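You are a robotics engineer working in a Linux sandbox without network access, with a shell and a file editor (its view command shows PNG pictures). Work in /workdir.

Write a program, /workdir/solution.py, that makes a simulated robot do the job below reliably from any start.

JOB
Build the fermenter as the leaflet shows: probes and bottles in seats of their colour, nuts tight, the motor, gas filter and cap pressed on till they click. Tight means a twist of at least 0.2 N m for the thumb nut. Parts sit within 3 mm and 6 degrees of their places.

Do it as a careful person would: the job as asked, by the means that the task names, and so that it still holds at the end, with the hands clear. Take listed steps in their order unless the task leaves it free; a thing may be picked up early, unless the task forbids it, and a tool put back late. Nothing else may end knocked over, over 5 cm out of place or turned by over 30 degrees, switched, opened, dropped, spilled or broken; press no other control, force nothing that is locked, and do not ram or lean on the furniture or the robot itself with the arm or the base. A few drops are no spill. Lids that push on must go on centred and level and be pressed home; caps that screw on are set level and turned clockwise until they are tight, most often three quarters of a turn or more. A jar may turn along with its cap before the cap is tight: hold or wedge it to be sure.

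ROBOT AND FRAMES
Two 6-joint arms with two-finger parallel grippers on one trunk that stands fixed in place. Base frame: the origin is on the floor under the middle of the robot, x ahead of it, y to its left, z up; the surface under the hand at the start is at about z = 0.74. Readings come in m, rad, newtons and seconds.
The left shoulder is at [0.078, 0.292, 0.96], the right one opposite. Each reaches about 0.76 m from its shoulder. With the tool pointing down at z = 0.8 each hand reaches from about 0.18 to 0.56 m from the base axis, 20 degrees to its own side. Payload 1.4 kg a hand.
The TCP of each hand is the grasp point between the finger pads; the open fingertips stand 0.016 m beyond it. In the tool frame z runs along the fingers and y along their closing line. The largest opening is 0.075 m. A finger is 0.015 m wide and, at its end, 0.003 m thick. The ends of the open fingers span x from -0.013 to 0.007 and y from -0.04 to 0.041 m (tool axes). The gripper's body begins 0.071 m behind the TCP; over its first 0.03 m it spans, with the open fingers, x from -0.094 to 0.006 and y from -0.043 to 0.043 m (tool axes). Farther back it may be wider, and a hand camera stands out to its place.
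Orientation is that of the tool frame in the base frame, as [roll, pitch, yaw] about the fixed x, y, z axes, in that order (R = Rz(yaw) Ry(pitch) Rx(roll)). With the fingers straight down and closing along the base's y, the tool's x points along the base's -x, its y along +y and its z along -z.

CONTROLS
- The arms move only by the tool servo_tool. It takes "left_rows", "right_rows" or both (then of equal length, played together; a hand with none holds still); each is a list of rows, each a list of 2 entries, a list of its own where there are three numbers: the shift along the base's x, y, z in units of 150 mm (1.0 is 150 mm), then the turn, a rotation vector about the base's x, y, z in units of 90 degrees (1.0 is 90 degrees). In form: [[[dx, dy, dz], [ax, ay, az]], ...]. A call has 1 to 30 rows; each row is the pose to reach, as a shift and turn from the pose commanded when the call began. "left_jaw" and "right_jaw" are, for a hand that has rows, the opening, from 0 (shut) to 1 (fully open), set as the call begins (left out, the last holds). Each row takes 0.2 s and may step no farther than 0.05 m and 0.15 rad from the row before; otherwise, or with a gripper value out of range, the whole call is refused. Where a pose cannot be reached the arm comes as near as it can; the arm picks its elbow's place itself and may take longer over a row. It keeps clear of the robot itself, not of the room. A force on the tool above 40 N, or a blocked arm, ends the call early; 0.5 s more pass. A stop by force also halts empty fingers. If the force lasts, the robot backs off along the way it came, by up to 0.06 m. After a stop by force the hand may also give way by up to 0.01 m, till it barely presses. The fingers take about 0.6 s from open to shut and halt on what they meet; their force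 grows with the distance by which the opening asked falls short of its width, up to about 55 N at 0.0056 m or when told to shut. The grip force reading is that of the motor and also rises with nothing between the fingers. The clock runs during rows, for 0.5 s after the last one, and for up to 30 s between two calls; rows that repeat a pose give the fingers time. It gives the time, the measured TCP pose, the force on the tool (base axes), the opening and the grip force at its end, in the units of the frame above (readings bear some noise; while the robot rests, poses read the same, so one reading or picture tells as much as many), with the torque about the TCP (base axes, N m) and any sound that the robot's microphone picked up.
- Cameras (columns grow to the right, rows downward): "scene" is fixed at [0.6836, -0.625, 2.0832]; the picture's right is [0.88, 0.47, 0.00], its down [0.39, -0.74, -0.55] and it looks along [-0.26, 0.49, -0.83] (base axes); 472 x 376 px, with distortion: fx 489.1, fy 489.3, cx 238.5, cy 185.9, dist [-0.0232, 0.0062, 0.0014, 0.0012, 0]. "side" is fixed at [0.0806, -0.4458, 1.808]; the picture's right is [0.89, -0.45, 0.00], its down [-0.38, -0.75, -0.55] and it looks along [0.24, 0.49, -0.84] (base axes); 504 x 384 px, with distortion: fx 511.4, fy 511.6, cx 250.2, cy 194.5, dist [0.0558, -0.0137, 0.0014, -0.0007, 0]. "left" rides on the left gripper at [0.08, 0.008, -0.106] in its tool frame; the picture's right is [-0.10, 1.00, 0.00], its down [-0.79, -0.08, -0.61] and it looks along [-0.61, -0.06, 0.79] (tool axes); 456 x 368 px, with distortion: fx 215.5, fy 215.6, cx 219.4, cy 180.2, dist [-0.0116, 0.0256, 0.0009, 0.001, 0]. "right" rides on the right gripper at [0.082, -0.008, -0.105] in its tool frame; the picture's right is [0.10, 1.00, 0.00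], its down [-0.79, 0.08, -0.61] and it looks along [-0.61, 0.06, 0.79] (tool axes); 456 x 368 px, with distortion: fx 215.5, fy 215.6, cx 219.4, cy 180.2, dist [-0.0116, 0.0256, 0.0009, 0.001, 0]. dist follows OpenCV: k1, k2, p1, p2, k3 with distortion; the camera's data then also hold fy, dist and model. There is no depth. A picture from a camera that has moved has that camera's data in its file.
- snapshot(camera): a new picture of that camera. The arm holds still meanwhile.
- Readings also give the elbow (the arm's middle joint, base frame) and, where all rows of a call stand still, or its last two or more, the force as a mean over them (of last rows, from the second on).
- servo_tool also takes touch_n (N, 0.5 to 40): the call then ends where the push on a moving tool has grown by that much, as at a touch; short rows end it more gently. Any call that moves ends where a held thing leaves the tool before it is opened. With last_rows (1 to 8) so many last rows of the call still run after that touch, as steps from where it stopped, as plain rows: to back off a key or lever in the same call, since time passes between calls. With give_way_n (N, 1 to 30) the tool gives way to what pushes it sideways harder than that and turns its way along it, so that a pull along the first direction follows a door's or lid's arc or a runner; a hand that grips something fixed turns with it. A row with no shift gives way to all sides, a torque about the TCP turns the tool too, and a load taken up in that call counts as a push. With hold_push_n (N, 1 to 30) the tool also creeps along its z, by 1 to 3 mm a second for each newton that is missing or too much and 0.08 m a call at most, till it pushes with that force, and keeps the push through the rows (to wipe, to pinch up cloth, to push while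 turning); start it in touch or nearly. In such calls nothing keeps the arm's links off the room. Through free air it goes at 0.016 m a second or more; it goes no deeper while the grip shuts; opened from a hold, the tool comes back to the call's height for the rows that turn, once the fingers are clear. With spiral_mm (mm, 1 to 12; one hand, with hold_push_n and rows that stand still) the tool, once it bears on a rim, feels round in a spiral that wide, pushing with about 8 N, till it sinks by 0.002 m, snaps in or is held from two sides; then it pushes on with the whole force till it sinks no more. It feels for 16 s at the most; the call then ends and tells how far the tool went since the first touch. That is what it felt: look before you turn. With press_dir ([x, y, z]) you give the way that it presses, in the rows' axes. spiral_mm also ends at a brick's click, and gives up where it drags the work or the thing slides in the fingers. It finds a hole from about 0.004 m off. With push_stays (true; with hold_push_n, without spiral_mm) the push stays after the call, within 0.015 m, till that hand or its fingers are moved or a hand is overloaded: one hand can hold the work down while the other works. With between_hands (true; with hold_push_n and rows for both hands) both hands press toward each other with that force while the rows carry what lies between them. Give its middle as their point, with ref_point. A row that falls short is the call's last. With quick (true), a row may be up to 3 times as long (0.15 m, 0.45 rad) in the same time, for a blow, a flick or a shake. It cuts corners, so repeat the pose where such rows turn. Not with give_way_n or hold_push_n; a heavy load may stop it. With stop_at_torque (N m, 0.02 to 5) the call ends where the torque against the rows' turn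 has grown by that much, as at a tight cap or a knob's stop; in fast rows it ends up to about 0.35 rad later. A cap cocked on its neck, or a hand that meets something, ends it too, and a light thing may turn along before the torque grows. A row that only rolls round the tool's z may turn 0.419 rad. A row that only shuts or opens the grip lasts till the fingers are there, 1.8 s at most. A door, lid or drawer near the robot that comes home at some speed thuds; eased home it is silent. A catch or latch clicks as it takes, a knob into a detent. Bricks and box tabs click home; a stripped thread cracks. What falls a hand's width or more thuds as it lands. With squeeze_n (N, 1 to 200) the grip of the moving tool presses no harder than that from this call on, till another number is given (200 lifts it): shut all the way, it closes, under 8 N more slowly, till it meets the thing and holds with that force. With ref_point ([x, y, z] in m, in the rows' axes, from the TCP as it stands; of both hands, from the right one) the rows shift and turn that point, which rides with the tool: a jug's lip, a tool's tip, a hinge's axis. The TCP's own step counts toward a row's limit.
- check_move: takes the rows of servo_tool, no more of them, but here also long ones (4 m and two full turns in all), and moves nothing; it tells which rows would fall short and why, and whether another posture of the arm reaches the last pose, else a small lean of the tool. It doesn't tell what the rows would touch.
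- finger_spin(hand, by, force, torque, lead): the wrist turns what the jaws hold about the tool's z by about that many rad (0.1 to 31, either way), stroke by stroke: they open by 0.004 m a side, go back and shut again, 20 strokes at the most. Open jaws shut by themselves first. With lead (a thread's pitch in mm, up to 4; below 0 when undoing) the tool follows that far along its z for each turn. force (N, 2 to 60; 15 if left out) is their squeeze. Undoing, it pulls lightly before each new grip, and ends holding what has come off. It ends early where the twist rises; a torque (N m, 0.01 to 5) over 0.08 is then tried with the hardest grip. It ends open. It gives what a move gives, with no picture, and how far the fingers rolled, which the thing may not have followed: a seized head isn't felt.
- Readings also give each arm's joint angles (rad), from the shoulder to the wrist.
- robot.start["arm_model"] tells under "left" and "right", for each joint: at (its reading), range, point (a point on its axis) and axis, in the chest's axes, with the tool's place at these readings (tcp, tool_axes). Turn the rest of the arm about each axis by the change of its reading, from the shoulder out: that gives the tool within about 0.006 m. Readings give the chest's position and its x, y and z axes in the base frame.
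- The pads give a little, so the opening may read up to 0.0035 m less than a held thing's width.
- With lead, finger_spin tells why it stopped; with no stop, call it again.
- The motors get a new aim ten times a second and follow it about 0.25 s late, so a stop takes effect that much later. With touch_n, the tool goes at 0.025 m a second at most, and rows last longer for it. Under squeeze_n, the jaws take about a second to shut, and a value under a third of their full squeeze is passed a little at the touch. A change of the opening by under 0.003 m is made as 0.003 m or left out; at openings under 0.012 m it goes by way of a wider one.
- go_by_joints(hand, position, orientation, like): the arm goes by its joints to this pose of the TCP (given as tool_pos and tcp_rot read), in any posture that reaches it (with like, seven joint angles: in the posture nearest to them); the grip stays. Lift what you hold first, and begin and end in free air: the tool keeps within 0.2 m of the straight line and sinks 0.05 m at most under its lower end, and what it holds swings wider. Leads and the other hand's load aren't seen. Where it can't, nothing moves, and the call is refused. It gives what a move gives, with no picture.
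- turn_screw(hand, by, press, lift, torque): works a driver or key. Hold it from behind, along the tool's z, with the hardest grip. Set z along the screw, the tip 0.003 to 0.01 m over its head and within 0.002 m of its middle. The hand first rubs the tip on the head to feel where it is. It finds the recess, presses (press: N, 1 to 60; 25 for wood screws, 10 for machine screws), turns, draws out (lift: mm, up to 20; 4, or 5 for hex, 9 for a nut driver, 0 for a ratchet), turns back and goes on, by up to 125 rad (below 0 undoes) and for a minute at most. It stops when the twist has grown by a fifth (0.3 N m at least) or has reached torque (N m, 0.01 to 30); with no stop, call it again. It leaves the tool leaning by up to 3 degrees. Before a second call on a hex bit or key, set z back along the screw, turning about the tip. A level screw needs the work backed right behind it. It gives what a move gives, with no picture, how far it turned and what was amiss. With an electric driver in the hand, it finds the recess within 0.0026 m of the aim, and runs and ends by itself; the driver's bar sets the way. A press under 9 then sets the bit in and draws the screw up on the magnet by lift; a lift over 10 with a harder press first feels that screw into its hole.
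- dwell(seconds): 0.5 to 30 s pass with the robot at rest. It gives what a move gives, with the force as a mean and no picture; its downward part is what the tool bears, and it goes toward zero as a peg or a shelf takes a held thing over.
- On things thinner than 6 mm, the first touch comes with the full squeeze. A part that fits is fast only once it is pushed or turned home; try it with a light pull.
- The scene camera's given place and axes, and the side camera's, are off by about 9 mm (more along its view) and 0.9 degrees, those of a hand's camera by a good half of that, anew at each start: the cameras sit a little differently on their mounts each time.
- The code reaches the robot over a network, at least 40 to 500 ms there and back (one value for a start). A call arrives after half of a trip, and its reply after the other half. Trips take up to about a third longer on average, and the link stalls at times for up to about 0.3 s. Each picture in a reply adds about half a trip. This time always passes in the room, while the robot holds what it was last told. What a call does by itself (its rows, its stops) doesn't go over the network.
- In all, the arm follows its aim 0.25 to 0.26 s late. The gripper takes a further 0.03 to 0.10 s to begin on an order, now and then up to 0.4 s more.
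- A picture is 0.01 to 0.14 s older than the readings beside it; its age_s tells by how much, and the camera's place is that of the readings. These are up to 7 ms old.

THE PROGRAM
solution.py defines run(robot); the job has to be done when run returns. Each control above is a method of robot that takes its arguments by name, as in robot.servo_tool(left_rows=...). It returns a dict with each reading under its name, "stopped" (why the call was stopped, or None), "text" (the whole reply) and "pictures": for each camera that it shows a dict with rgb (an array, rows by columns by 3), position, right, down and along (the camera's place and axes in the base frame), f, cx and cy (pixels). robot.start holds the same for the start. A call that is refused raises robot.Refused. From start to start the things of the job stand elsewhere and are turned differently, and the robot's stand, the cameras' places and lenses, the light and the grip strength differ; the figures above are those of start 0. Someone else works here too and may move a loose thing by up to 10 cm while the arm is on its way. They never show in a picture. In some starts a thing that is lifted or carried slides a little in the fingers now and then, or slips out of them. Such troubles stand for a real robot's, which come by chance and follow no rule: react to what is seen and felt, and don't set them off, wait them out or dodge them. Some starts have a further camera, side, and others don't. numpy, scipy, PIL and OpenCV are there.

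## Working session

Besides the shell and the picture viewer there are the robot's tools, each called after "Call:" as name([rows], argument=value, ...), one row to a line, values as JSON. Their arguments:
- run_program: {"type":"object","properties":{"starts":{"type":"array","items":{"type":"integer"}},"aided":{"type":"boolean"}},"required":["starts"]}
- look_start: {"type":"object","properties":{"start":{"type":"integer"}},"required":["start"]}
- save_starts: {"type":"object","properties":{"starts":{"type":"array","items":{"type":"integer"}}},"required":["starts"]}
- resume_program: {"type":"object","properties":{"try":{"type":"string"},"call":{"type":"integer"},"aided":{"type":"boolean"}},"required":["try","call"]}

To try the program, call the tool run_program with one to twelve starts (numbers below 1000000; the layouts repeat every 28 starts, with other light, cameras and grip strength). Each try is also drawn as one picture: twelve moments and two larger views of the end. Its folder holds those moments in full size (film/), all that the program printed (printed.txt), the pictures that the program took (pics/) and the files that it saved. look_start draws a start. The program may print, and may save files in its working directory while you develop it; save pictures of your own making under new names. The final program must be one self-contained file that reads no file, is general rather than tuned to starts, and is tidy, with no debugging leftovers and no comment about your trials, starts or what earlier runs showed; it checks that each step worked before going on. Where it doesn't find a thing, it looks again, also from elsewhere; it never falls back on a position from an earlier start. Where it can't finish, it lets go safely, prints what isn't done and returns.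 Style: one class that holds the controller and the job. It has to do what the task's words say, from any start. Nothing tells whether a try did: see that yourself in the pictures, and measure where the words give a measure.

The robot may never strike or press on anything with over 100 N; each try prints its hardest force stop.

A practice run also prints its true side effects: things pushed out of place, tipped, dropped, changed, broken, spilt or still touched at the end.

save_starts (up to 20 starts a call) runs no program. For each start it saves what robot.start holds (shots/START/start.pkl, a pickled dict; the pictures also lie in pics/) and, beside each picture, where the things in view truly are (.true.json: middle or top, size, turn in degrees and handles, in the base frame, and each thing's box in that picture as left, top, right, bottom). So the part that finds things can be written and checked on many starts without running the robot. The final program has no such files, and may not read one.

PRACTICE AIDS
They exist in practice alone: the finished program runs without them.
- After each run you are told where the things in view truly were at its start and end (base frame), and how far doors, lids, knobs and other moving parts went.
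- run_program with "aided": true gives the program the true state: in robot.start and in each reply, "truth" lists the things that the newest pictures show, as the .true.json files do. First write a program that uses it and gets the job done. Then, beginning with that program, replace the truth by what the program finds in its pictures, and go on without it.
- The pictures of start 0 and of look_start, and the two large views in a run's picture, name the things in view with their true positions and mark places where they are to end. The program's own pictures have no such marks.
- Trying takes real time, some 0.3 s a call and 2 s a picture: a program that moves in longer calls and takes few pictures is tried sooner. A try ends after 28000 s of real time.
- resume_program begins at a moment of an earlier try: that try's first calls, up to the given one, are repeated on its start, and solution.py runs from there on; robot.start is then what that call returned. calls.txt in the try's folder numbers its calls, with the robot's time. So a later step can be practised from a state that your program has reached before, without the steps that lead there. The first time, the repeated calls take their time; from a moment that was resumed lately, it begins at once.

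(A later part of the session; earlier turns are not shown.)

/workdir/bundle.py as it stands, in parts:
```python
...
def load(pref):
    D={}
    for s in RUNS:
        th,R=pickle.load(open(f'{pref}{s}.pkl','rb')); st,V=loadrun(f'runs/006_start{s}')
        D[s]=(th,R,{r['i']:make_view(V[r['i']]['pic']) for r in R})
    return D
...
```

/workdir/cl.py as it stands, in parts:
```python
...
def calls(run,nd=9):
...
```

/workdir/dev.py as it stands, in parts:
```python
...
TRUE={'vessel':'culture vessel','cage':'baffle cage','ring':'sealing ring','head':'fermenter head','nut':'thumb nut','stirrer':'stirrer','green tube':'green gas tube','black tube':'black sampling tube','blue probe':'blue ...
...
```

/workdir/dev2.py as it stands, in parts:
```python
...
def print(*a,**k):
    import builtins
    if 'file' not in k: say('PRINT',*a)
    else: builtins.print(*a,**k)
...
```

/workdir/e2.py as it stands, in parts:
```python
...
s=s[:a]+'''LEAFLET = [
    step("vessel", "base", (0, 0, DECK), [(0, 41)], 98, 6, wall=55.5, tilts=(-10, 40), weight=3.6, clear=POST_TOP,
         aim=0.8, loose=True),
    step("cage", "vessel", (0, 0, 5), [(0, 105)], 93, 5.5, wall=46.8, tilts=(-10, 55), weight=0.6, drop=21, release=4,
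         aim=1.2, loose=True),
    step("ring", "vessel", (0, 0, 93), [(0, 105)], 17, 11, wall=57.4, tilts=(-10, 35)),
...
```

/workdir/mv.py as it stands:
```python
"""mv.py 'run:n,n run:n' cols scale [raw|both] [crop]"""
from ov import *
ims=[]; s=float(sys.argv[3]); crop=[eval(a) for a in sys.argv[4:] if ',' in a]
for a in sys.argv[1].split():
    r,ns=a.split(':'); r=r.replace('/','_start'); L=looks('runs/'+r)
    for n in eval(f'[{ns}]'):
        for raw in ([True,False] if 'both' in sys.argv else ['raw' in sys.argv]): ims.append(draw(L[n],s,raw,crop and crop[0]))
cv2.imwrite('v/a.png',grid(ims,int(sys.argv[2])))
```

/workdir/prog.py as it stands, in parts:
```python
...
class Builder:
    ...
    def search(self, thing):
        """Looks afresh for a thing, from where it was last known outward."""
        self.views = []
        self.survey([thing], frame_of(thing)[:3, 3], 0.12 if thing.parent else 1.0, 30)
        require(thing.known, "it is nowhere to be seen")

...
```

```bash
cd /workdir && cat src/c_paints.py src/d_vision.py; cat off.py
```

```text
# ---------------------------------------------------------------- paints

# Colours are (log brightness, red against green, blue against yellow), in pictures scaled so that
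# the table shows TABLE_RGB. For each paint: its colour facing up, facing sideways, and the spread.
TABLE_RGB = np.array([0.33, 0.42, 0.53], np.float32)
PAINTS = {
    "unknown": ((-0.7, -0.07, 0.1), (-0.7, -0.07, 0.1), (0.7, 0.15, 0.25)),
    "void": ((-1.0, -0.1, 0.2), (-1.0, -0.1, 0.2), (0.7, 0.15, 0.25)),
    "table": ((-0.8, -0.19, 0.33), (-0.8, -0.19, 0.33), (0.3, 0.05, 0.08)),
    "paper": ((-0.5, -0.06, 0.06), (-0.6, -0.06, 0.06), (0.35, 0.05, 0.09)),
    "white": ((-0.37, -0.06, 0.06), (-0.64, -0.07, 0.09), (0.28, 0.05, 0.08)),
    "glass": ((-0.25, -0.1, 0.11), (-0.58, -0.12, 0.14), (0.22, 0.05, 0.08)),
    "steel": ((-0.6, -0.08, 0.1), (-0.9, -0.09, 0.13), (0.38, 0.05, 0.09)),
    "black": ((-1.54, -0.07, 0.1), (-1.8, -0.06, 0.08), (0.3, 0.07, 0.11)),
    "robot": ((-1.45, -0.07, 0.1), (-1.7, -0.07, 0.1), (0.35, 0.07, 0.1)),
    "hole": ((-1.6, -0.13, 0.2), (-1.6, -0.13, 0.2), (0.5, 0.12, 0.2)),
    "red": ((-1.0, 0.85, -0.52), (-1.5, 0.81, -0.46), (0.35, 0.22, 0.18)),
    "maroon": ((-1.9, 0.6, -0.35), (-2.0, 0.6, -0.35), (0.5, 0.45, 0.3)),
    "orange": ((-0.82, 0.71, -0.8), (-1.2, 0.65, -0.69), (0.3, 0.14, 0.18)),
    "yellow": ((-0.76, 0.17, -0.92), (-0.97, 0.17, -0.88), (0.3, 0.09, 0.2)),
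    "gold": ((-0.95, 0.2, -0.79), (-1.45, 0.12, -0.65), (0.42, 0.11, 0.22)),
    "beige": ((-0.6, 0.02, -0.2), (-0.95, 0.0, -0.15), (0.35, 0.06, 0.11)),
    "green": ((-1.2, -0.75, -0.11), (-1.38, -0.7, -0.12), (0.3, 0.17, 0.13)),
    "blue": ((-1.06, -0.32, 0.89), (-1.35, -0.28, 0.81), (0.3, 0.1, 0.16)),
}
PAINT = {name: number for number, name in enumerate(PAINTS)}
PAINT_TOP, PAINT_SIDE, PAINT_SPREAD = np.array(list(PAINTS.values()), np.float32).transpose(1, 0, 2)


# ---------------------------------------------------------------- shapes and rays

CELL, PLAN_CELL = 2 * MM, 3 * MM
MAP_CORNER = np.array([-0.1, -0.8])
MAP_SIZE = (520, 880)
WORK_AREA = (0.15, -0.66), (0.78, 0.84)
MARGINS = np.array([0, 2, 4, 8, 16, 28]) * MM


def make_shape(lathes=(), blocks=()):
    """A shape from turned profiles (x, y, [(r, z, paint)]) and convex blocks (corners, paint),
    both in mm, with sample points along its edges."""
    bands, hulls, points, tangents, corners = [], [], [], [], []
    for x, y, profile in lathes:
        centre = np.array([x, y, 0]) * MM
        for (r0, z0, _), (r1, z1, paint) in zip(profile, profile[1:]):
            bands.append((x * MM, y * MM, r0 * MM, z0 * MM, r1 * MM, z1 * MM, PAINT[paint]))
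        for r, z in dict.fromkeys((r, z) for r, z, _ in profile if r > 0):
            count = int(np.sqrt(round(r) + 1) * 9)
            angles = np.arange(count) * 2 * np.pi / count
            ring = np.c_[np.cos(angles), np.sin(angles), 0 * angles] * r * MM
            points.append(centre + ring + UP * z * MM)
            tangents.append(np.cross(UP, ring) * 2 * np.pi / count)
    for vertices, paint in blocks:
        vertices = np.array(vertices, float) * MM
        hull = ConvexHull(vertices)
        hulls.append((np.unique(hull.equations.round(6), axis=0), PAINT[paint]))
        corners.append(vertices)
        creases = sorted(sorted(set(hull.simplices[face]) & set(hull.simplices[other]))
                         for face, others in enumerate(hull.neighbors) for other in others
                         if face < other and hull.equations[face, :3] @ hull.equations[other, :3] < 0.8)
        for a, b in vertices[creases]:
            count = int(length(b - a) / (5.03 * MM)) + 1
            points.append(a + np.outer(np.arange(count) + 0.5, b - a) / count)
            tangents.append(np.tile((b - a) / count, (count, 1)))
    cloud = np.vstack(points + corners)
    centre = (cloud.min(0) + cloud.max(0)) / 2
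    skin = np.vstack([cloud[::4], cloud[::4] * (1, 1, 0)]) if cloud[:, 2].min() > 10 * MM else cloud[::3]
    return Record(bands=np.array(bands).reshape(-1, 7), hulls=hulls, points=np.vstack(points), skin=skin,
                  tangents=np.vstack(tangents), centre=centre, reach=length(cloud - centre).max(),
                  low=cloud.min(0) - MM, high=cloud.max(0) + MM, height=cloud[:, 2].max())


def box(x0, x1, y0, y1, z0, z1):
    return list(itertools.product((x0, x1), (y0, y1), (z0, z1)))


def tube(inner, outer, foot, top, paint, at=(0, 0)):
    corners = (inner, foot), (outer, foot), (outer, top), (inner, top), (inner, foot)
    return *at, [(r, z, paint) for r, z in corners]


def disc(radius, height, paint, at=(0, 0)):
    return *at, [(radius, height + 0.05, paint), (0, height + 0.05, paint)]


def stack(*levels, at=(0, 0), foot=0):
    """A solid profile from levels of (radius or a cone's two radii, top, paint)."""
    profile = [(0, foot, levels[0][2])]
    for radii, top, paint in levels:
        lower, upper = np.broadcast_to(radii, 2)
        radius, height, below = profile[-1]
        if lower != radius:
            profile.append((lower, height, paint if lower > radius else below))
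        profile.append((upper, top, paint))
    return *at, profile + [(0, *profile[-1][1:])]


def shape_edges(shape, eye):
    """Points and steps along the creases of a shape and its outlines as seen from a point."""
    points, tangents = [shape.points], [shape.tangents]
    for x, y, r0, z0, r1, z1, _ in shape.bands:
        if z1 - z0 < 1.7 * MM:
            continue
        cosine = (r0 + (r1 - r0) * (eye[2] - z0) / (z1 - z0)) / (np.hypot(eye[0] - x, eye[1] - y) + 1e-9)
        if abs(cosine) >= 1:
            continue
        count = int((z1 - z0) / (2.53 * MM)) + 1
        for side in (-1, 1):
            angle = np.arctan2(eye[1] - y, eye[0] - x) + side * np.arccos(cosine)
            c, s = np.cos(angle), np.sin(angle)
            step = np.array([(r1 - r0) * c, (r1 - r0) * s, z1 - z0]) / count
            points.append((x + r0 * c, y + r0 * s, z0) + (np.arange(count)[:, None] + 0.5) * step)
            tangents.append(np.broadcast_to(step, (count, 3)))
    return np.vstack(points), np.vstack(tangents)


def cast_shape(shape, eye, rays):
    """Depth, paint and surface normal where rays first meet a shape (all in its frame)."""
    count = len(rays)
    depth, paint, normal = np.full(count, np.inf), np.zeros(count, int), np.zeros((count, 3))
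    rows = np.arange(count)
    if len(shape.bands):
        x, y, r0, z0, r1, z1, paints = shape.bands.T
        ex, ey = eye[0] - x, eye[1] - y
        dx, dy, dz = rays[:, :1], rays[:, 1:2], rays[:, 2:]
        flat = z0 == z1
        slope = (r1 - r0) / np.where(flat, 1, z1 - z0)
        r_eye = r0 + slope * (eye[2] - z0)
        dd, de, ee = dx * dx + dy * dy, dx * ex + dy * ey, ex * ex + ey * ey
        a, b = dd - (slope * dz) ** 2, de - r_eye * slope * dz
        t = (-b - np.sign(z1 - z0) * np.sqrt(b * b - a * (ee - r_eye ** 2))) / a
        t = np.where(flat, (z0 - eye[2]) / dz, t)
        z, rr = eye[2] + t * dz, (dd * t + 2 * de) * t + ee
        within = np.where(flat, (rr - r0 * r0) * (rr - r1 * r1), (z - z0) * (z - z1)) <= 0
        t = np.where(within & (t > 0), t, np.inf)
        k = t.argmin(1)
        depth, paint = t[rows, k], paints[k].astype(int)
        outward = unit(np.c_[ex[k], ey[k]] + np.minimum(depth, 9)[:, None] * rays[:, :2])
        normal = unit(np.c_[outward * (z1 - z0)[k, None], (r0 - r1)[k]])
    for planes, hull_paint in shape.hulls:
        rate = rays @ planes[:, :3].T
        t = -(planes[:, :3] @ eye + planes[:, 3]) / rate
        entry = np.where(rate < 0, t, -np.inf)
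        k = entry.argmax(1)
        near = entry[rows, k]
        hit = (near > 0) & (near < np.where(rate >= 0, t, np.inf).min(1)) & (near < depth)
        depth[hit], paint[hit], normal[hit] = near[hit], hull_paint, planes[k[hit], :3]
    return depth, paint, normal


def cast(scene, camera, rays):
    """Depth, paint, normal and owner of what rays (camera axes, z = 1) meet in a scene, which
    is a list of (shape, pose)."""
    eye, rays = camera[:3, 3], rays @ camera[:3, :3].T
    with np.errstate(all="ignore"):
        depth = (TABLE_Z - eye[2]) / rays[:, 2]
        spot = eye[:2] + depth[:, None] * rays[:, :2]
        on_table = (depth > 0) & (abs(spot - (0.5, 0.1)) < (0.36, 0.8)).all(1)
        depth = np.where(on_table, depth, 9.0)
        paint = np.where(on_table, PAINT["table"], PAINT["unknown"])
        normal, owner = np.tile(UP, (len(rays), 1)), np.full(len(rays), -1)
        for index, (shape, frame) in enumerate(scene):
            local_eye, local = (eye - frame[:3, 3]) @ frame[:3, :3], rays @ frame[:3, :3]
            t0, t1 = (shape.low - local_eye) / local, (shape.high - local_eye) / local
            near = np.flatnonzero(np.minimum(t0, t1).max(1).clip(0) < np.maximum(t0, t1).min(1))
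            if len(near):
                t, p, n = cast_shape(shape, local_eye, local[near])
                first = t < depth[near] + np.where(owner[near] < 0, 0.02, 0)
                near = near[first]
                depth[near], paint[near], owner[near] = t[first], p[first], index
                normal[near] = n[first] @ frame[:3, :3].T
    return depth, paint, normal, owner


def top_view(shape, frame):
    """The map cells that a shape covers, with its height and paint in each."""
    corners = apply(frame, box(*np.c_[shape.low, shape.high].ravel()))
    (x0, y0), (x1, y1) = map_cells(corners.min(0)), map_cells(corners.max(0))
    cells = np.mgrid[x0:x1 + 1, y0:y1 + 1].reshape(2, -1).T
    eye = frame[:3, 3] + 30 * UP
    rays = np.c_[(cells * CELL + MAP_CORNER - eye[:2]) / 30, -np.ones(len(cells))]
    with np.errstate(all="ignore"):
        depth, paint, _ = cast_shape(shape, apply(inverse(frame), eye), rays @ frame[:3, :3])
    hit = np.isfinite(depth)
    return cells[hit], eye[2] - depth[hit], paint[hit]


def map_cells(points):
    return np.clip(((points[..., :2] - MAP_CORNER) / CELL + 0.5).astype(int), 0, np.subtract(MAP_SIZE, 1))


def heights_at(relief, points):
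    cells = map_cells(points)
    return relief[cells[..., 0], cells[..., 1]]


# ---------------------------------------------------------------- pictures

def project(view, points):
    return points[..., :2] / np.maximum(points[..., 2:], 1e-3) * view.focal + view.centre


def pixel_rays(view, pixels):
    return np.c_[(pixels - view.centre) / view.focal, np.ones(len(pixels))]


def in_picture(view, pixels, margin=0):
    return ((pixels >= margin) & (pixels <= view.size - 1 - margin)).all(-1)


def sample(image, pixels):
    """Image values at a two-dimensional array of pixel places."""
    return cv2.remap(image, pixels.astype(np.float32), None, cv2.INTER_LINEAR, borderMode=cv2.BORDER_REPLICATE)


def camera_pose(picture):
    axes = np.transpose([picture[key] for key in ("right", "down", "along")])
    return pose(picture["position"], Rotation.from_matrix(axes).as_matrix())


def make_view(picture):
    """An undistorted picture with its colours as (log brightness, red, blue) against the table's."""
    focal = np.array([picture["f"], picture.get("fy", picture["f"])])
    centre = np.array([picture["cx"], picture["cy"]])
    matrix = np.array([[focal[0], 0, centre[0]], [0, focal[1], centre[1]], [0, 0, 1]])
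    rgb = np.asarray(picture["rgb"], np.float32)
    size = rgb.shape[1::-1]
    maps = cv2.initUndistortRectifyMap(matrix, np.array(picture.get("dist", np.zeros(5)), float), None, matrix,
                                       size, cv2.CV_32FC1)
    rgb = cv2.GaussianBlur(cv2.remap(rgb, *maps, cv2.INTER_CUBIC, borderMode=cv2.BORDER_REPLICATE), (0, 0), 0.55)
    view = Record(focal=focal, centre=centre, matrix=matrix, size=np.array(size), camera=camera_pose(picture))
    pixels = np.mgrid[2:size[0]:4, 2:size[1]:4].reshape(2, -1).T
    logs = np.log(rgb[pixels[:, 1], pixels[:, 0]].clip(0) + 4)
    blueness = logs[:, 2] - logs[:, 0]
    usable = (abs(logs[:, 1] - logs[:, 0] - 0.53 * blueness) < 0.12) & (logs[:, 1] > 3.5) & (blueness < 0.85)
    usable &= (pixel_rays(view, pixels) @ view.camera[2, :3] < 0) | (usable.sum() < 50)
    if usable.sum() > 20:
        logs = logs[usable & (abs(blueness - np.percentile(blueness[usable], 93) + 0.04) < 0.08)]
    table = np.exp(np.median(logs, 0)) - 4
    view.rgb = (rgb * TABLE_RGB / table).clip(0).astype(np.float32)
    red, green, blue = cv2.split(view.rgb)
    grey = (red + green + blue) / 3 + 0.04
    view.colour = cv2.merge([np.log(grey), (red - green) / grey, (blue - (red + green) / 2) / grey])
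    return view


def remoteness(view, shape, frame):
    """How far off a shape is, with allowance for its size; infinite outside the picture."""
    x, y, z = middle = apply(inverse(view.camera) @ frame, shape.centre)
    return length(middle) - 2 * shape.reach if max(abs(x), 1.2 * abs(y)) < z + 1.5 * shape.reach else np.inf


def likeness(colour, mean, spread):
    return 1 / (1 + np.square(np.square((colour - mean) / spread).sum(-1) / 9))


def visible_edges(view, shape, frame, others):
    """The edge samples of a shape that show in a view, with the colours expected on their two
    sides and the rates at which a small move of the shape shifts them across the picture."""
    scene = [(shape, frame)] + others
    relative = inverse(view.camera) @ frame
    points, steps = shape_edges(shape, inverse(relative)[:3, 3])
    seen = apply(relative, points)
    pixels = project(view, seen)
    keep = np.flatnonzero(in_picture(view, pixels, 5) & (seen[:, 2] > 0.03))
    keep = keep[cast(scene, view.camera, pixel_rays(view, pixels[keep]))[0] > seen[keep, 2] - 0.7 * MM]
    along = (project(view, apply(relative, points[keep] + 0.01 * steps[keep])) - pixels[keep]) * 100
    across = unit(along[:, ::-1] * (1, -1))
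    beside = pixel_rays(view, np.vstack([pixels[keep] - 0.8 * across, pixels[keep] + 0.8 * across]))
    depth, paint, normal, owner = (np.stack(np.split(both, 2)) for both in cast(scene, view.camera, beside))
    good = (paint[0] != paint[1]) | (abs(normal[0, :, 2] - normal[1, :, 2]) > 0.6)
    good &= (depth.min(0) > seen[keep, 2] - 12 * MM) & (np.choose(depth.argmin(0), owner) == 0)
    good &= (paint != PAINT["void"]).all(0)
    keep, across, paint = keep[good], across[good], paint[:, good]
    colours = PAINT_SIDE[paint] + (PAINT_TOP[paint] - PAINT_SIDE[paint]) * normal[:, good, 2:]
    spreads = PAINT_SPREAD[paint]
    contrast = length((colours[1] - colours[0]) / np.hypot(*spreads))
    scaled = across * view.focal / seen[keep, 2:]
    gradient = np.c_[scaled, -(scaled * seen[keep, :2]).sum(1) / seen[keep, 2]] @ relative[:3, :3]
    return Record(pixels=pixels[keep], across=across, colours=colours, spreads=spreads,
                  weight=np.minimum(length(along[good]) / 4, 1) * np.clip(contrast / 2.5, 0.3, 1),
                  rates=np.c_[gradient, np.cross(points[keep], gradient)])


def find_edges(view, edges, reach):
    """For each edge sample, the offsets and merits of the three likeliest edges within reach."""
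    offsets = np.arange(-reach - 2, reach + 2.1, 0.5)
    spots = edges.pixels[:, None] + offsets[:, None] * edges.across[:, None]
    aside = edges.across[:, None, ::-1] * (0.7, -0.7)
    rgb = sample(view.rgb, spots + aside) + sample(view.rgb, spots - aside)
    colour = sample(view.colour, spots)
    brightest = colour[:, 2 * reach - 2:2 * reach + 11, 0].max(1)
    shade = min(np.median(brightest - edges.colours[..., 0].max(0)), 0)
    rise = rgb[:, 2:] - rgb[:, :-2]
    slope = np.sqrt(np.square(rise @ (0.3, 0.59, 0.11)) + 0.15 * np.square(rise).sum(-1))
    slope = slope[:, :-2] + 2 * slope[:, 1:-1] + slope[:, 2:]
    before, here, after = slope[:, 1:-3], slope[:, 2:-2], slope[:, 3:-1]
    peak = (here > before) & (here >= after)
    place = offsets[4:-4] + 0.25 * peak * (after - before) / np.maximum(2 * here - before - after, 1e-9)
    means, spreads = edges.colours[:, :, None] + (0.7 * shade, 0, 0), edges.spreads[:, :, None]
    step = means[1] - means[0]
    axis = step / np.square(spreads).sum(0)
    contrast = ((colour[:, 7:-1] - colour[:, 1:-7]) * axis).sum(-1) / ((step * axis).sum(-1) + 1e-6)
    match = 0.15 + likeness(colour[:, :-8], means[0], spreads[0])
    match *= 0.15 + likeness(colour[:, 8:], means[1], spreads[1])
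    sharp = here / (rgb[:, 4:-4].mean(-1) + 0.3)
    merit = peak * np.clip(contrast * 2, 0, 1) * np.minimum(match, 1) * np.clip((sharp - 0.04) / 0.12, 0, 1)
    best = np.argsort(-merit * np.exp(-0.5 * (offsets[4:-4] / reach) ** 2), 1)[:, :3]
    return np.take_along_axis(place, best, 1), np.take_along_axis(merit, best, 1)


def likeliest_move(edges, offsets, merits, spread):
    """The move of a shape, out of a shrinking cloud of random ones, that meets the most edges."""
    random = np.random.default_rng(0)
    some = random.permutation(len(offsets))[:200]
    rates, offsets, merits = edges.rates[some], offsets[some].T, (merits * edges.weight[:, None])[some].T
    values, vectors = np.linalg.eigh(spread)
    root = vectors * np.sqrt(values.clip(0))
    best, cloud = np.zeros((1, 6)), np.eye(6)
    for count in (600, 250, 250, 150, 150, 150):
        draws = np.vstack([np.zeros(6), best[0], random.multivariate_normal(best.mean(0), cloud, count)])
        shifts = draws @ (rates @ root).T
        tolerance = 0.8 + 0.4 * shifts.std(0).mean()
        scores = (merits / (1 + ((offsets - shifts[:, None]) / tolerance) ** 2)).max(1).sum(1)
        best = draws[np.argsort(0.004 * np.square(draws).sum(1) - scores / edges.weight[some].sum())[:15]]
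        cloud = 1.3 * np.cov(best.T) + 0.05 * cloud
    return root @ best[0]


def fit_shape(view, shape, frame, spread, others):
    """Fits a shape, whose pose is unsure by a covariance, to a view. Gives what the view says about
    the move (information, pull), how much edge should show (evidence) and the share that does."""
    move, unsure = np.zeros(6), spread
    for _ in range(4):
        edges = visible_edges(view, shape, frame @ pose(move[:3], move[3:]), others)
        if edges.weight.sum() < 3:
            return Record(evidence=0.0, support=0.0)
        rates, rows = edges.rates, np.arange(len(edges.rates))
        blur = np.sqrt(np.percentile((rates @ unsure * rates).sum(1), 90))
        offsets, merits = find_edges(view, edges, int(np.clip(2.5 * blur + 2, 3, 32)))
        step = likeliest_move(edges, offsets, merits, unsure) if blur > 1.5 else np.zeros(6)
        for tolerance in np.array([1.8, 1.2, 0.9, 0.9]) * max(1, blur / 5):
            chances = merits * np.exp(-0.5 * ((offsets - (rates @ step)[:, None]) / tolerance) ** 2)
            trust = chances.max(1) * edges.weight
            weighted = rates.T * trust / (0.6 * tolerance) ** 2
            information, pull = weighted @ rates, weighted @ (offsets[rows, chances.argmax(1)] + rates @ move)
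            step = np.linalg.solve(np.eye(6) + spread @ information, spread @ pull) - move
        move, unsure = move + step, unsure * 0.12
        if blur < 5 and abs(rates @ step).max() < 2:
            break
    return Record(move=move, information=information, pull=pull, evidence=edges.weight.sum(),
                  support=trust.sum() / edges.weight.sum(), shift=np.sqrt(np.mean((rates @ move) ** 2)))


def likely_places(views, shape, attitude, headings, taken, count):
    """The poses on the table, off the taken map cells, at which a shape's paints best match some views."""
    middle = np.array(MAP_SIZE) // 2
    cells, heights, paints = top_view(shape, pose((*(middle * CELL + MAP_CORNER), TABLE_Z)) @ attitude)
    covered = np.zeros(MAP_SIZE, np.uint8)
    covered[tuple(cells.T)] = 1
    around = np.argwhere(cv2.dilate(covered, np.ones((13, 13))) > cv2.dilate(covered, np.ones((7, 7))))
    keys = paints * 1000 + (heights / max(6 * MM, np.ptp(heights) / 5)).astype(int)
    groups = sorted((keys == key for key in np.unique(keys)), key=np.sum)[-6:]
    layers = [(cells[group], np.median(heights[group]), paints[group][0], group.sum() ** 0.3)
              for group in groups if group.sum() > 12]
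    layers.append((around, TABLE_Z, PAINT["table"], 0.4 * sum(layer[3] for layer in layers)))
    (x0, y0), (x1, y1) = WORK_AREA
    grid = np.moveaxis(np.mgrid[x0:x1:PLAN_CELL, y0:y1:PLAN_CELL], 0, -1)
    free, (rows, columns) = ~heights_at(taken, grid), grid.shape[:2]
    width = int(3 * length(cells - middle).max() * CELL / PLAN_CELL) + 3
    scores = np.zeros((len(headings), rows, columns), np.float32)
    for spots, height, paint, weight in layers:
        spots = (np.random.default_rng(0).permutation(spots)[:36] - middle) * CELL / PLAN_CELL
        plan = paint_plan(views, paint, height, free.shape)
        if paint != PAINT["table"]:
            plan -= 0.7 * cv2.blur(plan, (width, width)).clip(-0.25)
        plan = np.pad(np.float32(np.where(free, plan, -0.6) * weight / len(spots)), width)
        for score, heading in zip(scores, headings):
            for x, y in np.rint(spots @ hinge(UP, heading)[:2, :2].T).astype(int) + width:
                score += plan[x:x + rows, y:y + columns]
    best = scores.max(0)
    for _ in range(count):
        x, y = np.unravel_index(best.argmax(), best.shape)
        yield pose((*grid[x, y], TABLE_Z), UP * headings[scores[:, x, y].argmax()]) @ attitude
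        cv2.circle(best, (int(y), int(x)), 5 + width // 16, -99.0, -1)


def paint_plan(views, paint, height, size):
    """A map of the work area that tells how well the views agree that there is a paint at a height."""
    colour = 0.7 * PAINT_TOP[paint] + 0.3 * PAINT_SIDE[paint]
    scaling = np.c_[np.eye(3), -colour] / (PAINT_SPREAD[paint] * (4.5, 2.7, 2.7))[:, None]
    plane = np.array([[0, PLAN_CELL, WORK_AREA[0][0]], [PLAN_CELL, 0, WORK_AREA[0][1]], [0, 0, height], [0, 0, 1]])
    total = np.zeros((*size, 2), np.float32)
    for view in views:
        unlike = cv2.transform(np.square(cv2.transform(view.colour, scaling)), np.ones((1, 3)))
        votes = 1 / (1 + unlike * unlike) - 0.4
        warp = view.matrix @ (inverse(view.camera) @ plane)[:3]
        total += cv2.warpPerspective(cv2.merge([votes * view.open, view.open]), warp, size[::-1],
                                     flags=cv2.INTER_LINEAR | cv2.WARP_INVERSE_MAP)
    return total[..., 0] / (total[..., 1] + 0.3)


def open_table(view, scene):
    """A weight for each pixel: how closely it shows a part of the table with nothing known on it."""
    grid = np.mgrid[1.5:view.size[0]:4, 1.5:view.size[1]:4]
    rays = pixel_rays(view, grid.reshape(2, -1).T)
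    depth, _, _, owner = cast(scene, view.camera, rays)
    weight = ((owner < 0) * np.clip((0.75 - depth) / 0.4, 0, 1)).reshape(grid.shape[1:]).T
    return cv2.resize(cv2.erode(weight.astype(np.float32), np.ones((2, 2))), tuple(view.size))


def reliefs_of(tops):
    """Height maps of top views, widened by each of the margins."""
    relief = np.full(MAP_SIZE, TABLE_Z, np.float32)
    for cells, heights, _ in tops:
        np.maximum.at(relief, tuple(cells.T), heights.astype(np.float32))
    layers = [relief]
    for radius in np.rint(np.diff(MARGINS) / CELL).astype(int):
        brush = np.hypot(*np.mgrid[-radius:radius + 1, -radius:radius + 1]) < radius + 0.3
        layers.append(cv2.dilate(layers[-1], brush.astype(np.uint8)))
    return cv2.merge(layers)


def visibility(cameras, spots, relief):
    """How well each spot shows, past the hand and over a relief, from each pose of a hand camera."""
    sights = cameras[:, None, :3, 3] - spots
    x, y, z = np.moveaxis(-sights @ cameras[:, :3, :3], -1, 0)
    shown = (abs(x) < 0.92 * z) & (y < -0.2 * z) & (y > -0.76 * z)
    which, spot = np.nonzero(shown)
    slopes = sights[which, spot] / sights[which, spot, 2:]
    for height in (0.02, 0.04, 0.06, 0.08, 0.095, 0.105, 0.13, 0.17):
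        points = spots[spot] + height * slopes
        shown[which, spot] &= heights_at(relief, points) < points[:, 2]
    return shown * np.clip((0.62 - length(sights)) / 0.22, 0, 1)
from ov import *
from lay import truth
import time
np.set_printoptions(precision=1,suppress=True,linewidth=200)
def builder(run,upto,lo=0):
    L=looks(run); st=int(run.split('start')[-1])%28
    b=Builder(Record(start=pickle.load(open(f'shots/{st}/start.pkl','rb'))))
    last=L[max(L)]; b.base.local=last['things'][1][1]; b.base.known=True; b.trunk.local=last['things'][0][1].copy(); b.trunk.local[2,3]=TABLE_Z
    for n,l in L.items():
        if lo<n<=upto and l['things'][1][2]:
            v=mkview(l); v.camera=b.base.local@inverse(l['things'][1][1])@v.camera; v.n=n; b.keep(v)
    return b,L
def show(b,L,v,s,**k):
    l=dict(L[v.n]); l['tool']=v.camera@v.tool; l['camera']=v.camera; l['things']=[(t.name,frame_of(t),t.known) for t in b.things]; return draw(l,s,**k)
```

```bash
cd /workdir && for s in 3 4 9 11 12 16; do grep -B1 -A9 -m1 "left the tool" runs/019_start$s/log.txt | grep -v "PRINT\|look\|REPLY..('stops" | cut -c1-170 | head -4; done; python - <<'E'
import pickle
f=open('/workdir/runs/019_start9/calls.pkl','rb')
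while 1:
    c=pickle.load(f)
    if c[0] in (202,204): print({k:v for k,v in c[3].items() if k in('stopped','right_tool_pos','right_opening','time_s')})
    if c[0]==204: break
E
sed -n 20,27p ex_base.py; python - <<'E'
import sys; sys.path.insert(0,'/workdir')
import pickle,glob
for p in glob.glob('/workdir/runs/00*/log.pkl')[-3:]:
    L=pickle.load(open(p,'rb'))
    for l in L:
        o=l[1] if isinstance(l,tuple) else l
        if isinstance(o,dict) and o.get('pictures'): print(p,list(o)); break
E
```

```text
[779 p134 1387s c78]  hold moved [-0.2 -0.  -0.9][ -5.6 -39.6   3.9] TRUE [ -30.8 -277.3   70. ] z [ 32. 108.] tilt 0 yaw -15.0 est [ -30.6 -276.4   70.7]
[780 p134 1392s c78] REPLY [('stopped', 'stopped in row 17 (left hand): the held thing left the tool; the commanded pose is now the measured one'), ('heard', 'thud'), ('s
[782 p134 1394s c78]  jaws (0.005,) op 5.9 F [0.3 0.  0. ] M [-0.03, 0.02, -0.03] 0.1
[784 p135 1396s c78] RECOVERED False TRUE [138.3  48.7  18. ] z [-4. 40.] tilt 90 yaw 96.0 est [ 63.8 -63.3 327. ]
[90 p26 201s c30]  jaws (0,) op 9.0 F [ 0.8 -0.9  0. ] M [-0.02, 0.0, 0.02] 36.1
[91 p26 203s c30] REPLY [('stopped', 'stopped in row 6 (left hand): the held thing left the tool; the commanded pose is now the measured one'), ('stopped in row 6 (left h
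[93 p26 206s c30]  jaws (0.005,) op 6.1 F [-0.1 -0.4  0.4] M [0.0, 0.02, 0.01] 0.0
[95 p27 208s c30] RECOVERED False TRUE [-82.7 252.6   8. ] z [ 0. 16.] tilt 0 yaw -85.0 est [-86.2 249.8  36.8]
[203 p49 482s c45]  jaws (0,) op 26.7 F [-1.5  0.4 -0.5] M [0.0, -0.04, 0.0] 34.1
[204 p49 484s c45] REPLY [('stopped', 'stopped in row 5 (right hand): the held thing left the tool; the commanded pose is now the measured one'), ('stopped in row 5 (righ
[206 p49 486s c45]  jaws (0.0085,) op 8.1 F [ 0.5 -0.7 -0.5] M [-0.02, 0.0, -0.01] 0.1
[208 p50 489s c46] RECOVERED False TRUE [-184.7 -418.4    9. ] z [ 0. 19.] tilt 180 yaw -1.0 est [-148.1 -390.1   41.2]
[878 p140 1546s c72]  hold moved [-0.9  0.  -0.1][ -2.1 -43.4   2.1] TRUE [ 229.2 -440.4   65. ] z [ 27. 103.] tilt 0 yaw -73.0 est [ 228.7 -440.1   66. ]
[879 p140 1552s c72] REPLY [('stopped', 'stopped in row 24 (right hand): the held thing left the tool; the commanded pose is now the measured one'), ('stopped in row 24 (
[881 p140 1555s c72]  jaws (0.005,) op 5.9 F [ 0.7  0.8 -0.6] M [-0.04, 0.0, -0.01] 0.1
[883 p141 1557s c73] RECOVERED False TRUE [ 60.2 -63.3  35. ] z [ 3. 67.] tilt 100 yaw -55.0 est [  58.4 -108.9   85.2]
[53 p19 156s c34]  jaws (0,) op 5.5 F [-1.4 -0.7 -0.3] M [-0.05, 0.05, 0.07] 32.4
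[54 p19 157s c34] REPLY [('stopped', 'stopped in row 6 (left hand): the held thing left the tool; the commanded pose is now the measured one'), ('stopped in row 6 (left h
[56 p19 160s c34]  jaws (0.005,) op 6.0 F [-0.1 -0.8  0.4] M [0.01, -0.01, 0.02] 0.0
[58 p20 162s c35] RECOVERED False TRUE [105.3 295.7  52. ] z [  0. 105.] tilt 0 yaw -111.0 est [116.8 289.3 106. ]
[85 p29 222s c33]  jaws (0,) op 4.2 F [0.3 0.4 0.1] M [-0.02, 0.02, 0.03] 36.1
[86 p29 224s c33] REPLY [('stopped', 'stopped in row 4 (left hand): the held thing left the tool; the commanded pose is now the measured one'), ('stopped in row 4 (left h
[88 p29 227s c33]  jaws (0.005,) op 6.1 F [1.5 2.2 0.8] M [0.01, 0.04, -0.01] 0.0
[90 p30 230s c33] RECOVERED False TRUE [106.3 439.6  44. ] z [ 0. 88.] tilt 0 yaw 124.0 est [108.6 440.8  80.4]
{'stopped': None, 'time_s': 479.7, 'right_tool_pos': [0.2286, -0.2888, 0.761], 'right_opening': 0.0451}
{'stopped': 'stopped in row 5 (right hand): the held thing left the tool; the commanded pose is now the measured one', 'time_s': 483.9, 'right_tool_pos': [0.2297, -0.2886, 0.7916], 'right_opening': 0.0035}
            if o['stopped']: print('STOP',o['text']); s.cmd[h]=s.pose(h); return o
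            if m==n: break
        pp,RR=s.pose(h); print(h,'t',o['time_s'],np.round(p,3),'err',np.round((pp-p)*1000,1),np.round(np.degrees(logR(RR@R.T)),1),'F',o[h+'_ft_force'],o[h+'_opening'])
        return o
    def snap(s,c,tag='snap'):
        o=s.r.snapshot(camera=c); s.rec(tag,o); return o
    def save(s): pickle.dump((s.r.start,s.log),open('log.pkl','wb'))
/workdir/runs/006_start20/log.pkl ['stopped', 'text', 'time_s', 'left_tool_pos', 'left_tcp_rot', 'left_ft_force', 'left_moment', 'left_opening', 'left_finger_force', 'left_joint angles', 'left_elbow', 'right_tool_pos', 'right_tcp_rot', 'right_ft_force', 'right_moment', 'right_opening', 'right_finger_force', 'right_joint angles', 'right_elbow', 'chest position', 'chest axes', 'truth', 'pictures', 'arm_model']
/workdir/runs/006_start35/log.pkl ['stopped', 'text', 'time_s', 'left_tool_pos', 'left_tcp_rot', 'left_ft_force', 'left_moment', 'left_opening', 'left_finger_force', 'left_joint angles', 'left_elbow', 'right_tool_pos', 'right_tcp_rot', 'right_ft_force', 'right_moment', 'right_opening', 'right_finger_force', 'right_joint angles', 'right_elbow', 'chest position', 'chest axes', 'truth', 'pictures', 'arm_model']
/workdir/runs/004_start27/log.pkl ['stopped', 'text', 'time_s', 'left_tool_pos', 'left_tcp_rot', 'left_ft_force', 'left_moment', 'left_opening', 'left_finger_force', 'left_joint angles', 'left_elbow', 'right_tool_pos', 'right_tcp_rot', 'right_ft_force', 'right_moment', 'right_opening', 'right_finger_force', 'right_joint angles', 'right_elbow', 'chest position', 'chest axes', 'truth', 'pictures', 'arm_model']
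```

```bash
cd /workdir && cat > lg.py <<'E'
import re,glob,sys,numpy as np
np.set_printoptions(precision=1,suppress=True,linewidth=200)
num=lambda s:np.array(s.split(),float)
E={};Z=[]
for d in sorted(glob.glob(f'runs/{sys.argv[1]}_start*')):
    first=False
    for l in open(d+'/log.txt'):
        m=re.search(r'\] plan (.*?) (left|right) ',l)
        if m: name=m.group(1); home=l.strip().endswith('home'); first='held' not in l; pl=l
        m=re.search(r'slide err \[(.*?)\]',l)
        if m and first: first=False; Z.append((num(m[1])[2],d.split('start')[-1],pl[pl.index('plan')+5:].strip()[:70]))
        m=re.search(r'LET GO .*? (True|False) in berth \[(.*?)\] axis \[(.*?)\](?: TRUE \[(.*?)\] z .* tilt (\d+) .* est \[(.*?)\])?',l)
        if m and home: E.setdefault(name,[]).append((m[1]=='True',np.hypot(*num(m[2])[:2]),num(m[2])[2],np.hypot(*num(m[3])),int(m[5] or -1)))
for n,e in E.items():
    e=np.array(e); print(f'{n:13s}',len(e),'unseen',int((1-e[:,0]).sum()),'xy max',e[:,1].max().round(1),'z',e[:,2].min(),e[:,2].max(),'axis',e[:,3].max().round(),'true tilt',e[:,4].max())
z=np.array([a[0] for a in Z]); print('take z err',np.percentile(z,[1,5,25,50,75,95,99]))
for a in sorted(Z)[:int(sys.argv[2])][::3]: print(a)
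E
python lg.py 019 24; grep -B1 -A5 "PRINT stirrer" runs/019_start13/log.txt | grep "look\|RECOV" | sed 's/look.*\(stirre:[^ ]*\).*/\1/' | cut -c1-150; grep "locate stirrer" runs/019_start13/log.txt | cut -c1-150
```

```text
vessel        12 unseen 0 xy max 1.8 z 1.0 2.0 axis 4.0 true tilt 0.0
cage          12 unseen 6 xy max 1.8 z -0.0 1.9 axis 18.0 true tilt 0.0
ring          12 unseen 0 xy max 1.0 z -0.6 0.4 axis 10.0 true tilt 0.0
head          12 unseen 0 xy max 1.8 z -0.3 1.0 axis 5.0 true tilt 0.0
nut           29 unseen 0 xy max 1.3 z -1.5 1.6 axis 27.0 true tilt 0.0
stirrer       8 unseen 0 xy max 2.3 z -1.1 0.7 axis 16.0 true tilt 0.0
yellow probe  8 unseen 0 xy max 2.0 z -0.2 1.0 axis 13.0 true tilt 0.0
green tube    8 unseen 0 xy max 1.8 z -0.1 0.7 axis 13.0 true tilt 0.0
black tube    8 unseen 0 xy max 2.0 z 0.4 1.0 axis 10.0 true tilt 0.0
blue probe    8 unseen 0 xy max 2.7 z 0.1 1.4 axis 12.0 true tilt 0.0
motor         6 unseen 0 xy max 3.3 z -3.2 0.5 axis 16.0 true tilt -1.0
condenser     6 unseen 0 xy max 1.8 z -0.4 0.2 axis 19.0 true tilt 0.0
cap           6 unseen 0 xy max 1.5 z 0.2 1.1 axis 31.0 true tilt -1.0
filter        6 unseen 0 xy max 1.7 z 0.4 2.7 axis 12.0 true tilt -1.0
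acid bottle   2 unseen 0 xy max 0.3 z 0.2 0.4 axis 7.0 true tilt 0.0
take z err [-5.6 -3.1 -0.5  0.5  1.2  2.8  5. ]
(np.float64(-6.4), '0', 'acid bottle left cost 6.5 [ 395.  -248.8  810.9] tilt 45 hd -60 0.0540')
(np.float64(-5.6), '16', 'vessel left cost 0.4 [542.7 434.9 841.5] tilt 10 hd 45 0.024 home')
(np.float64(-4.1), '11', 'acid bottle left cost 5.0 [ 430.1 -213.7  811.1] tilt 45 hd -45 0.0540')
(np.float64(-3.1), '0', 'blue probe left cost 6.9 [ 482.6 -131.6  888.9] tilt 51 hd -60 0.03560')
(np.float64(-3.0), '16', 'cage left cost 0.4 [495.2 586.2 837. ] tilt 0 hd -75 0.0235 home')
(np.float64(-2.6), '11', 'alkali bottle right cost 6.9 [ 656.7 -439.2  810. ] tilt 45 hd 30 0.05')
(np.float64(-2.4), '8', 'nut left cost 4.0 [ 346.9 -126.1  761.5] tilt 10 hd -90 0.045 home')
(np.float64(-2.3), '11', 'nut left cost 1.9 [575.8  90.6 760.7] tilt 25 hd -30 0.045 home')
[466 p73 935s c53] stirre:0.41/96/2.5
[469 p74 939s c54] stirre:0.58/68/1.3
[469 p74 939s c54] RECOVERED True TRUE [ 261.3 -373.4   72. ] z [  0. 144.] tilt 0 yaw -129.0 est [ 261.1 -372.8   71.8]
[471 p75 941s c54] stirre:0.19/88/1.8
[474 p76 945s c54] stirre:0.57/70/0.7
[474 p76 945s c54] RECOVERED True TRUE [ 261.3 -373.4   72. ] z [  0. 144.] tilt 0 yaw -129.0 est [ 261.9 -372.9   71.8]
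[32 p13 80s c17] locate stirrer False 0.11@482,-93 0.38@641,-259 0.06@267,-336 0.07@222,-312 0.00@228,741 0.06@621,-234 0.18@158,665 0.18@158,614 0.16
[41 p17 112s c27] locate stirrer True 0.13@481,-93 0.47@643,-262 0.33@643,-261 0.00@228,741 0.04@234,465 0.03@216,711 0.18@158,665 0.19@158,632 0.17@1
```

```bash
cd /workdir && grep -A14 "STEP 16" runs/019_start0/log.txt | grep look | cut -c1-200; python mv.py "019/13:73,75 019/0:123,126" 2 1.7
```

```text
[744 p123 1563s c76] look l rack:0.72/70/1.2 acid b:0.61/76/0.2 alkali:0.81/45/5.1
[749 p124 1572s c76] look l rack:0.72/67/0.6 acid b:0.43/84/0.7 alkali:0.75/47/0.7
[752 p125 1582s c77] look l base:0.40/265/0.3 rack:0.01/7/0.0 cage:0.04/31/0.2 ring:0.79/18/0.4 head:0.65/45/0.5 nut:0.39/45/1.2 stirre:0.04/6/0.1 yellow:0.39/13/0.7 green :0.47/40/0.2 blue p:0.50/56/
```

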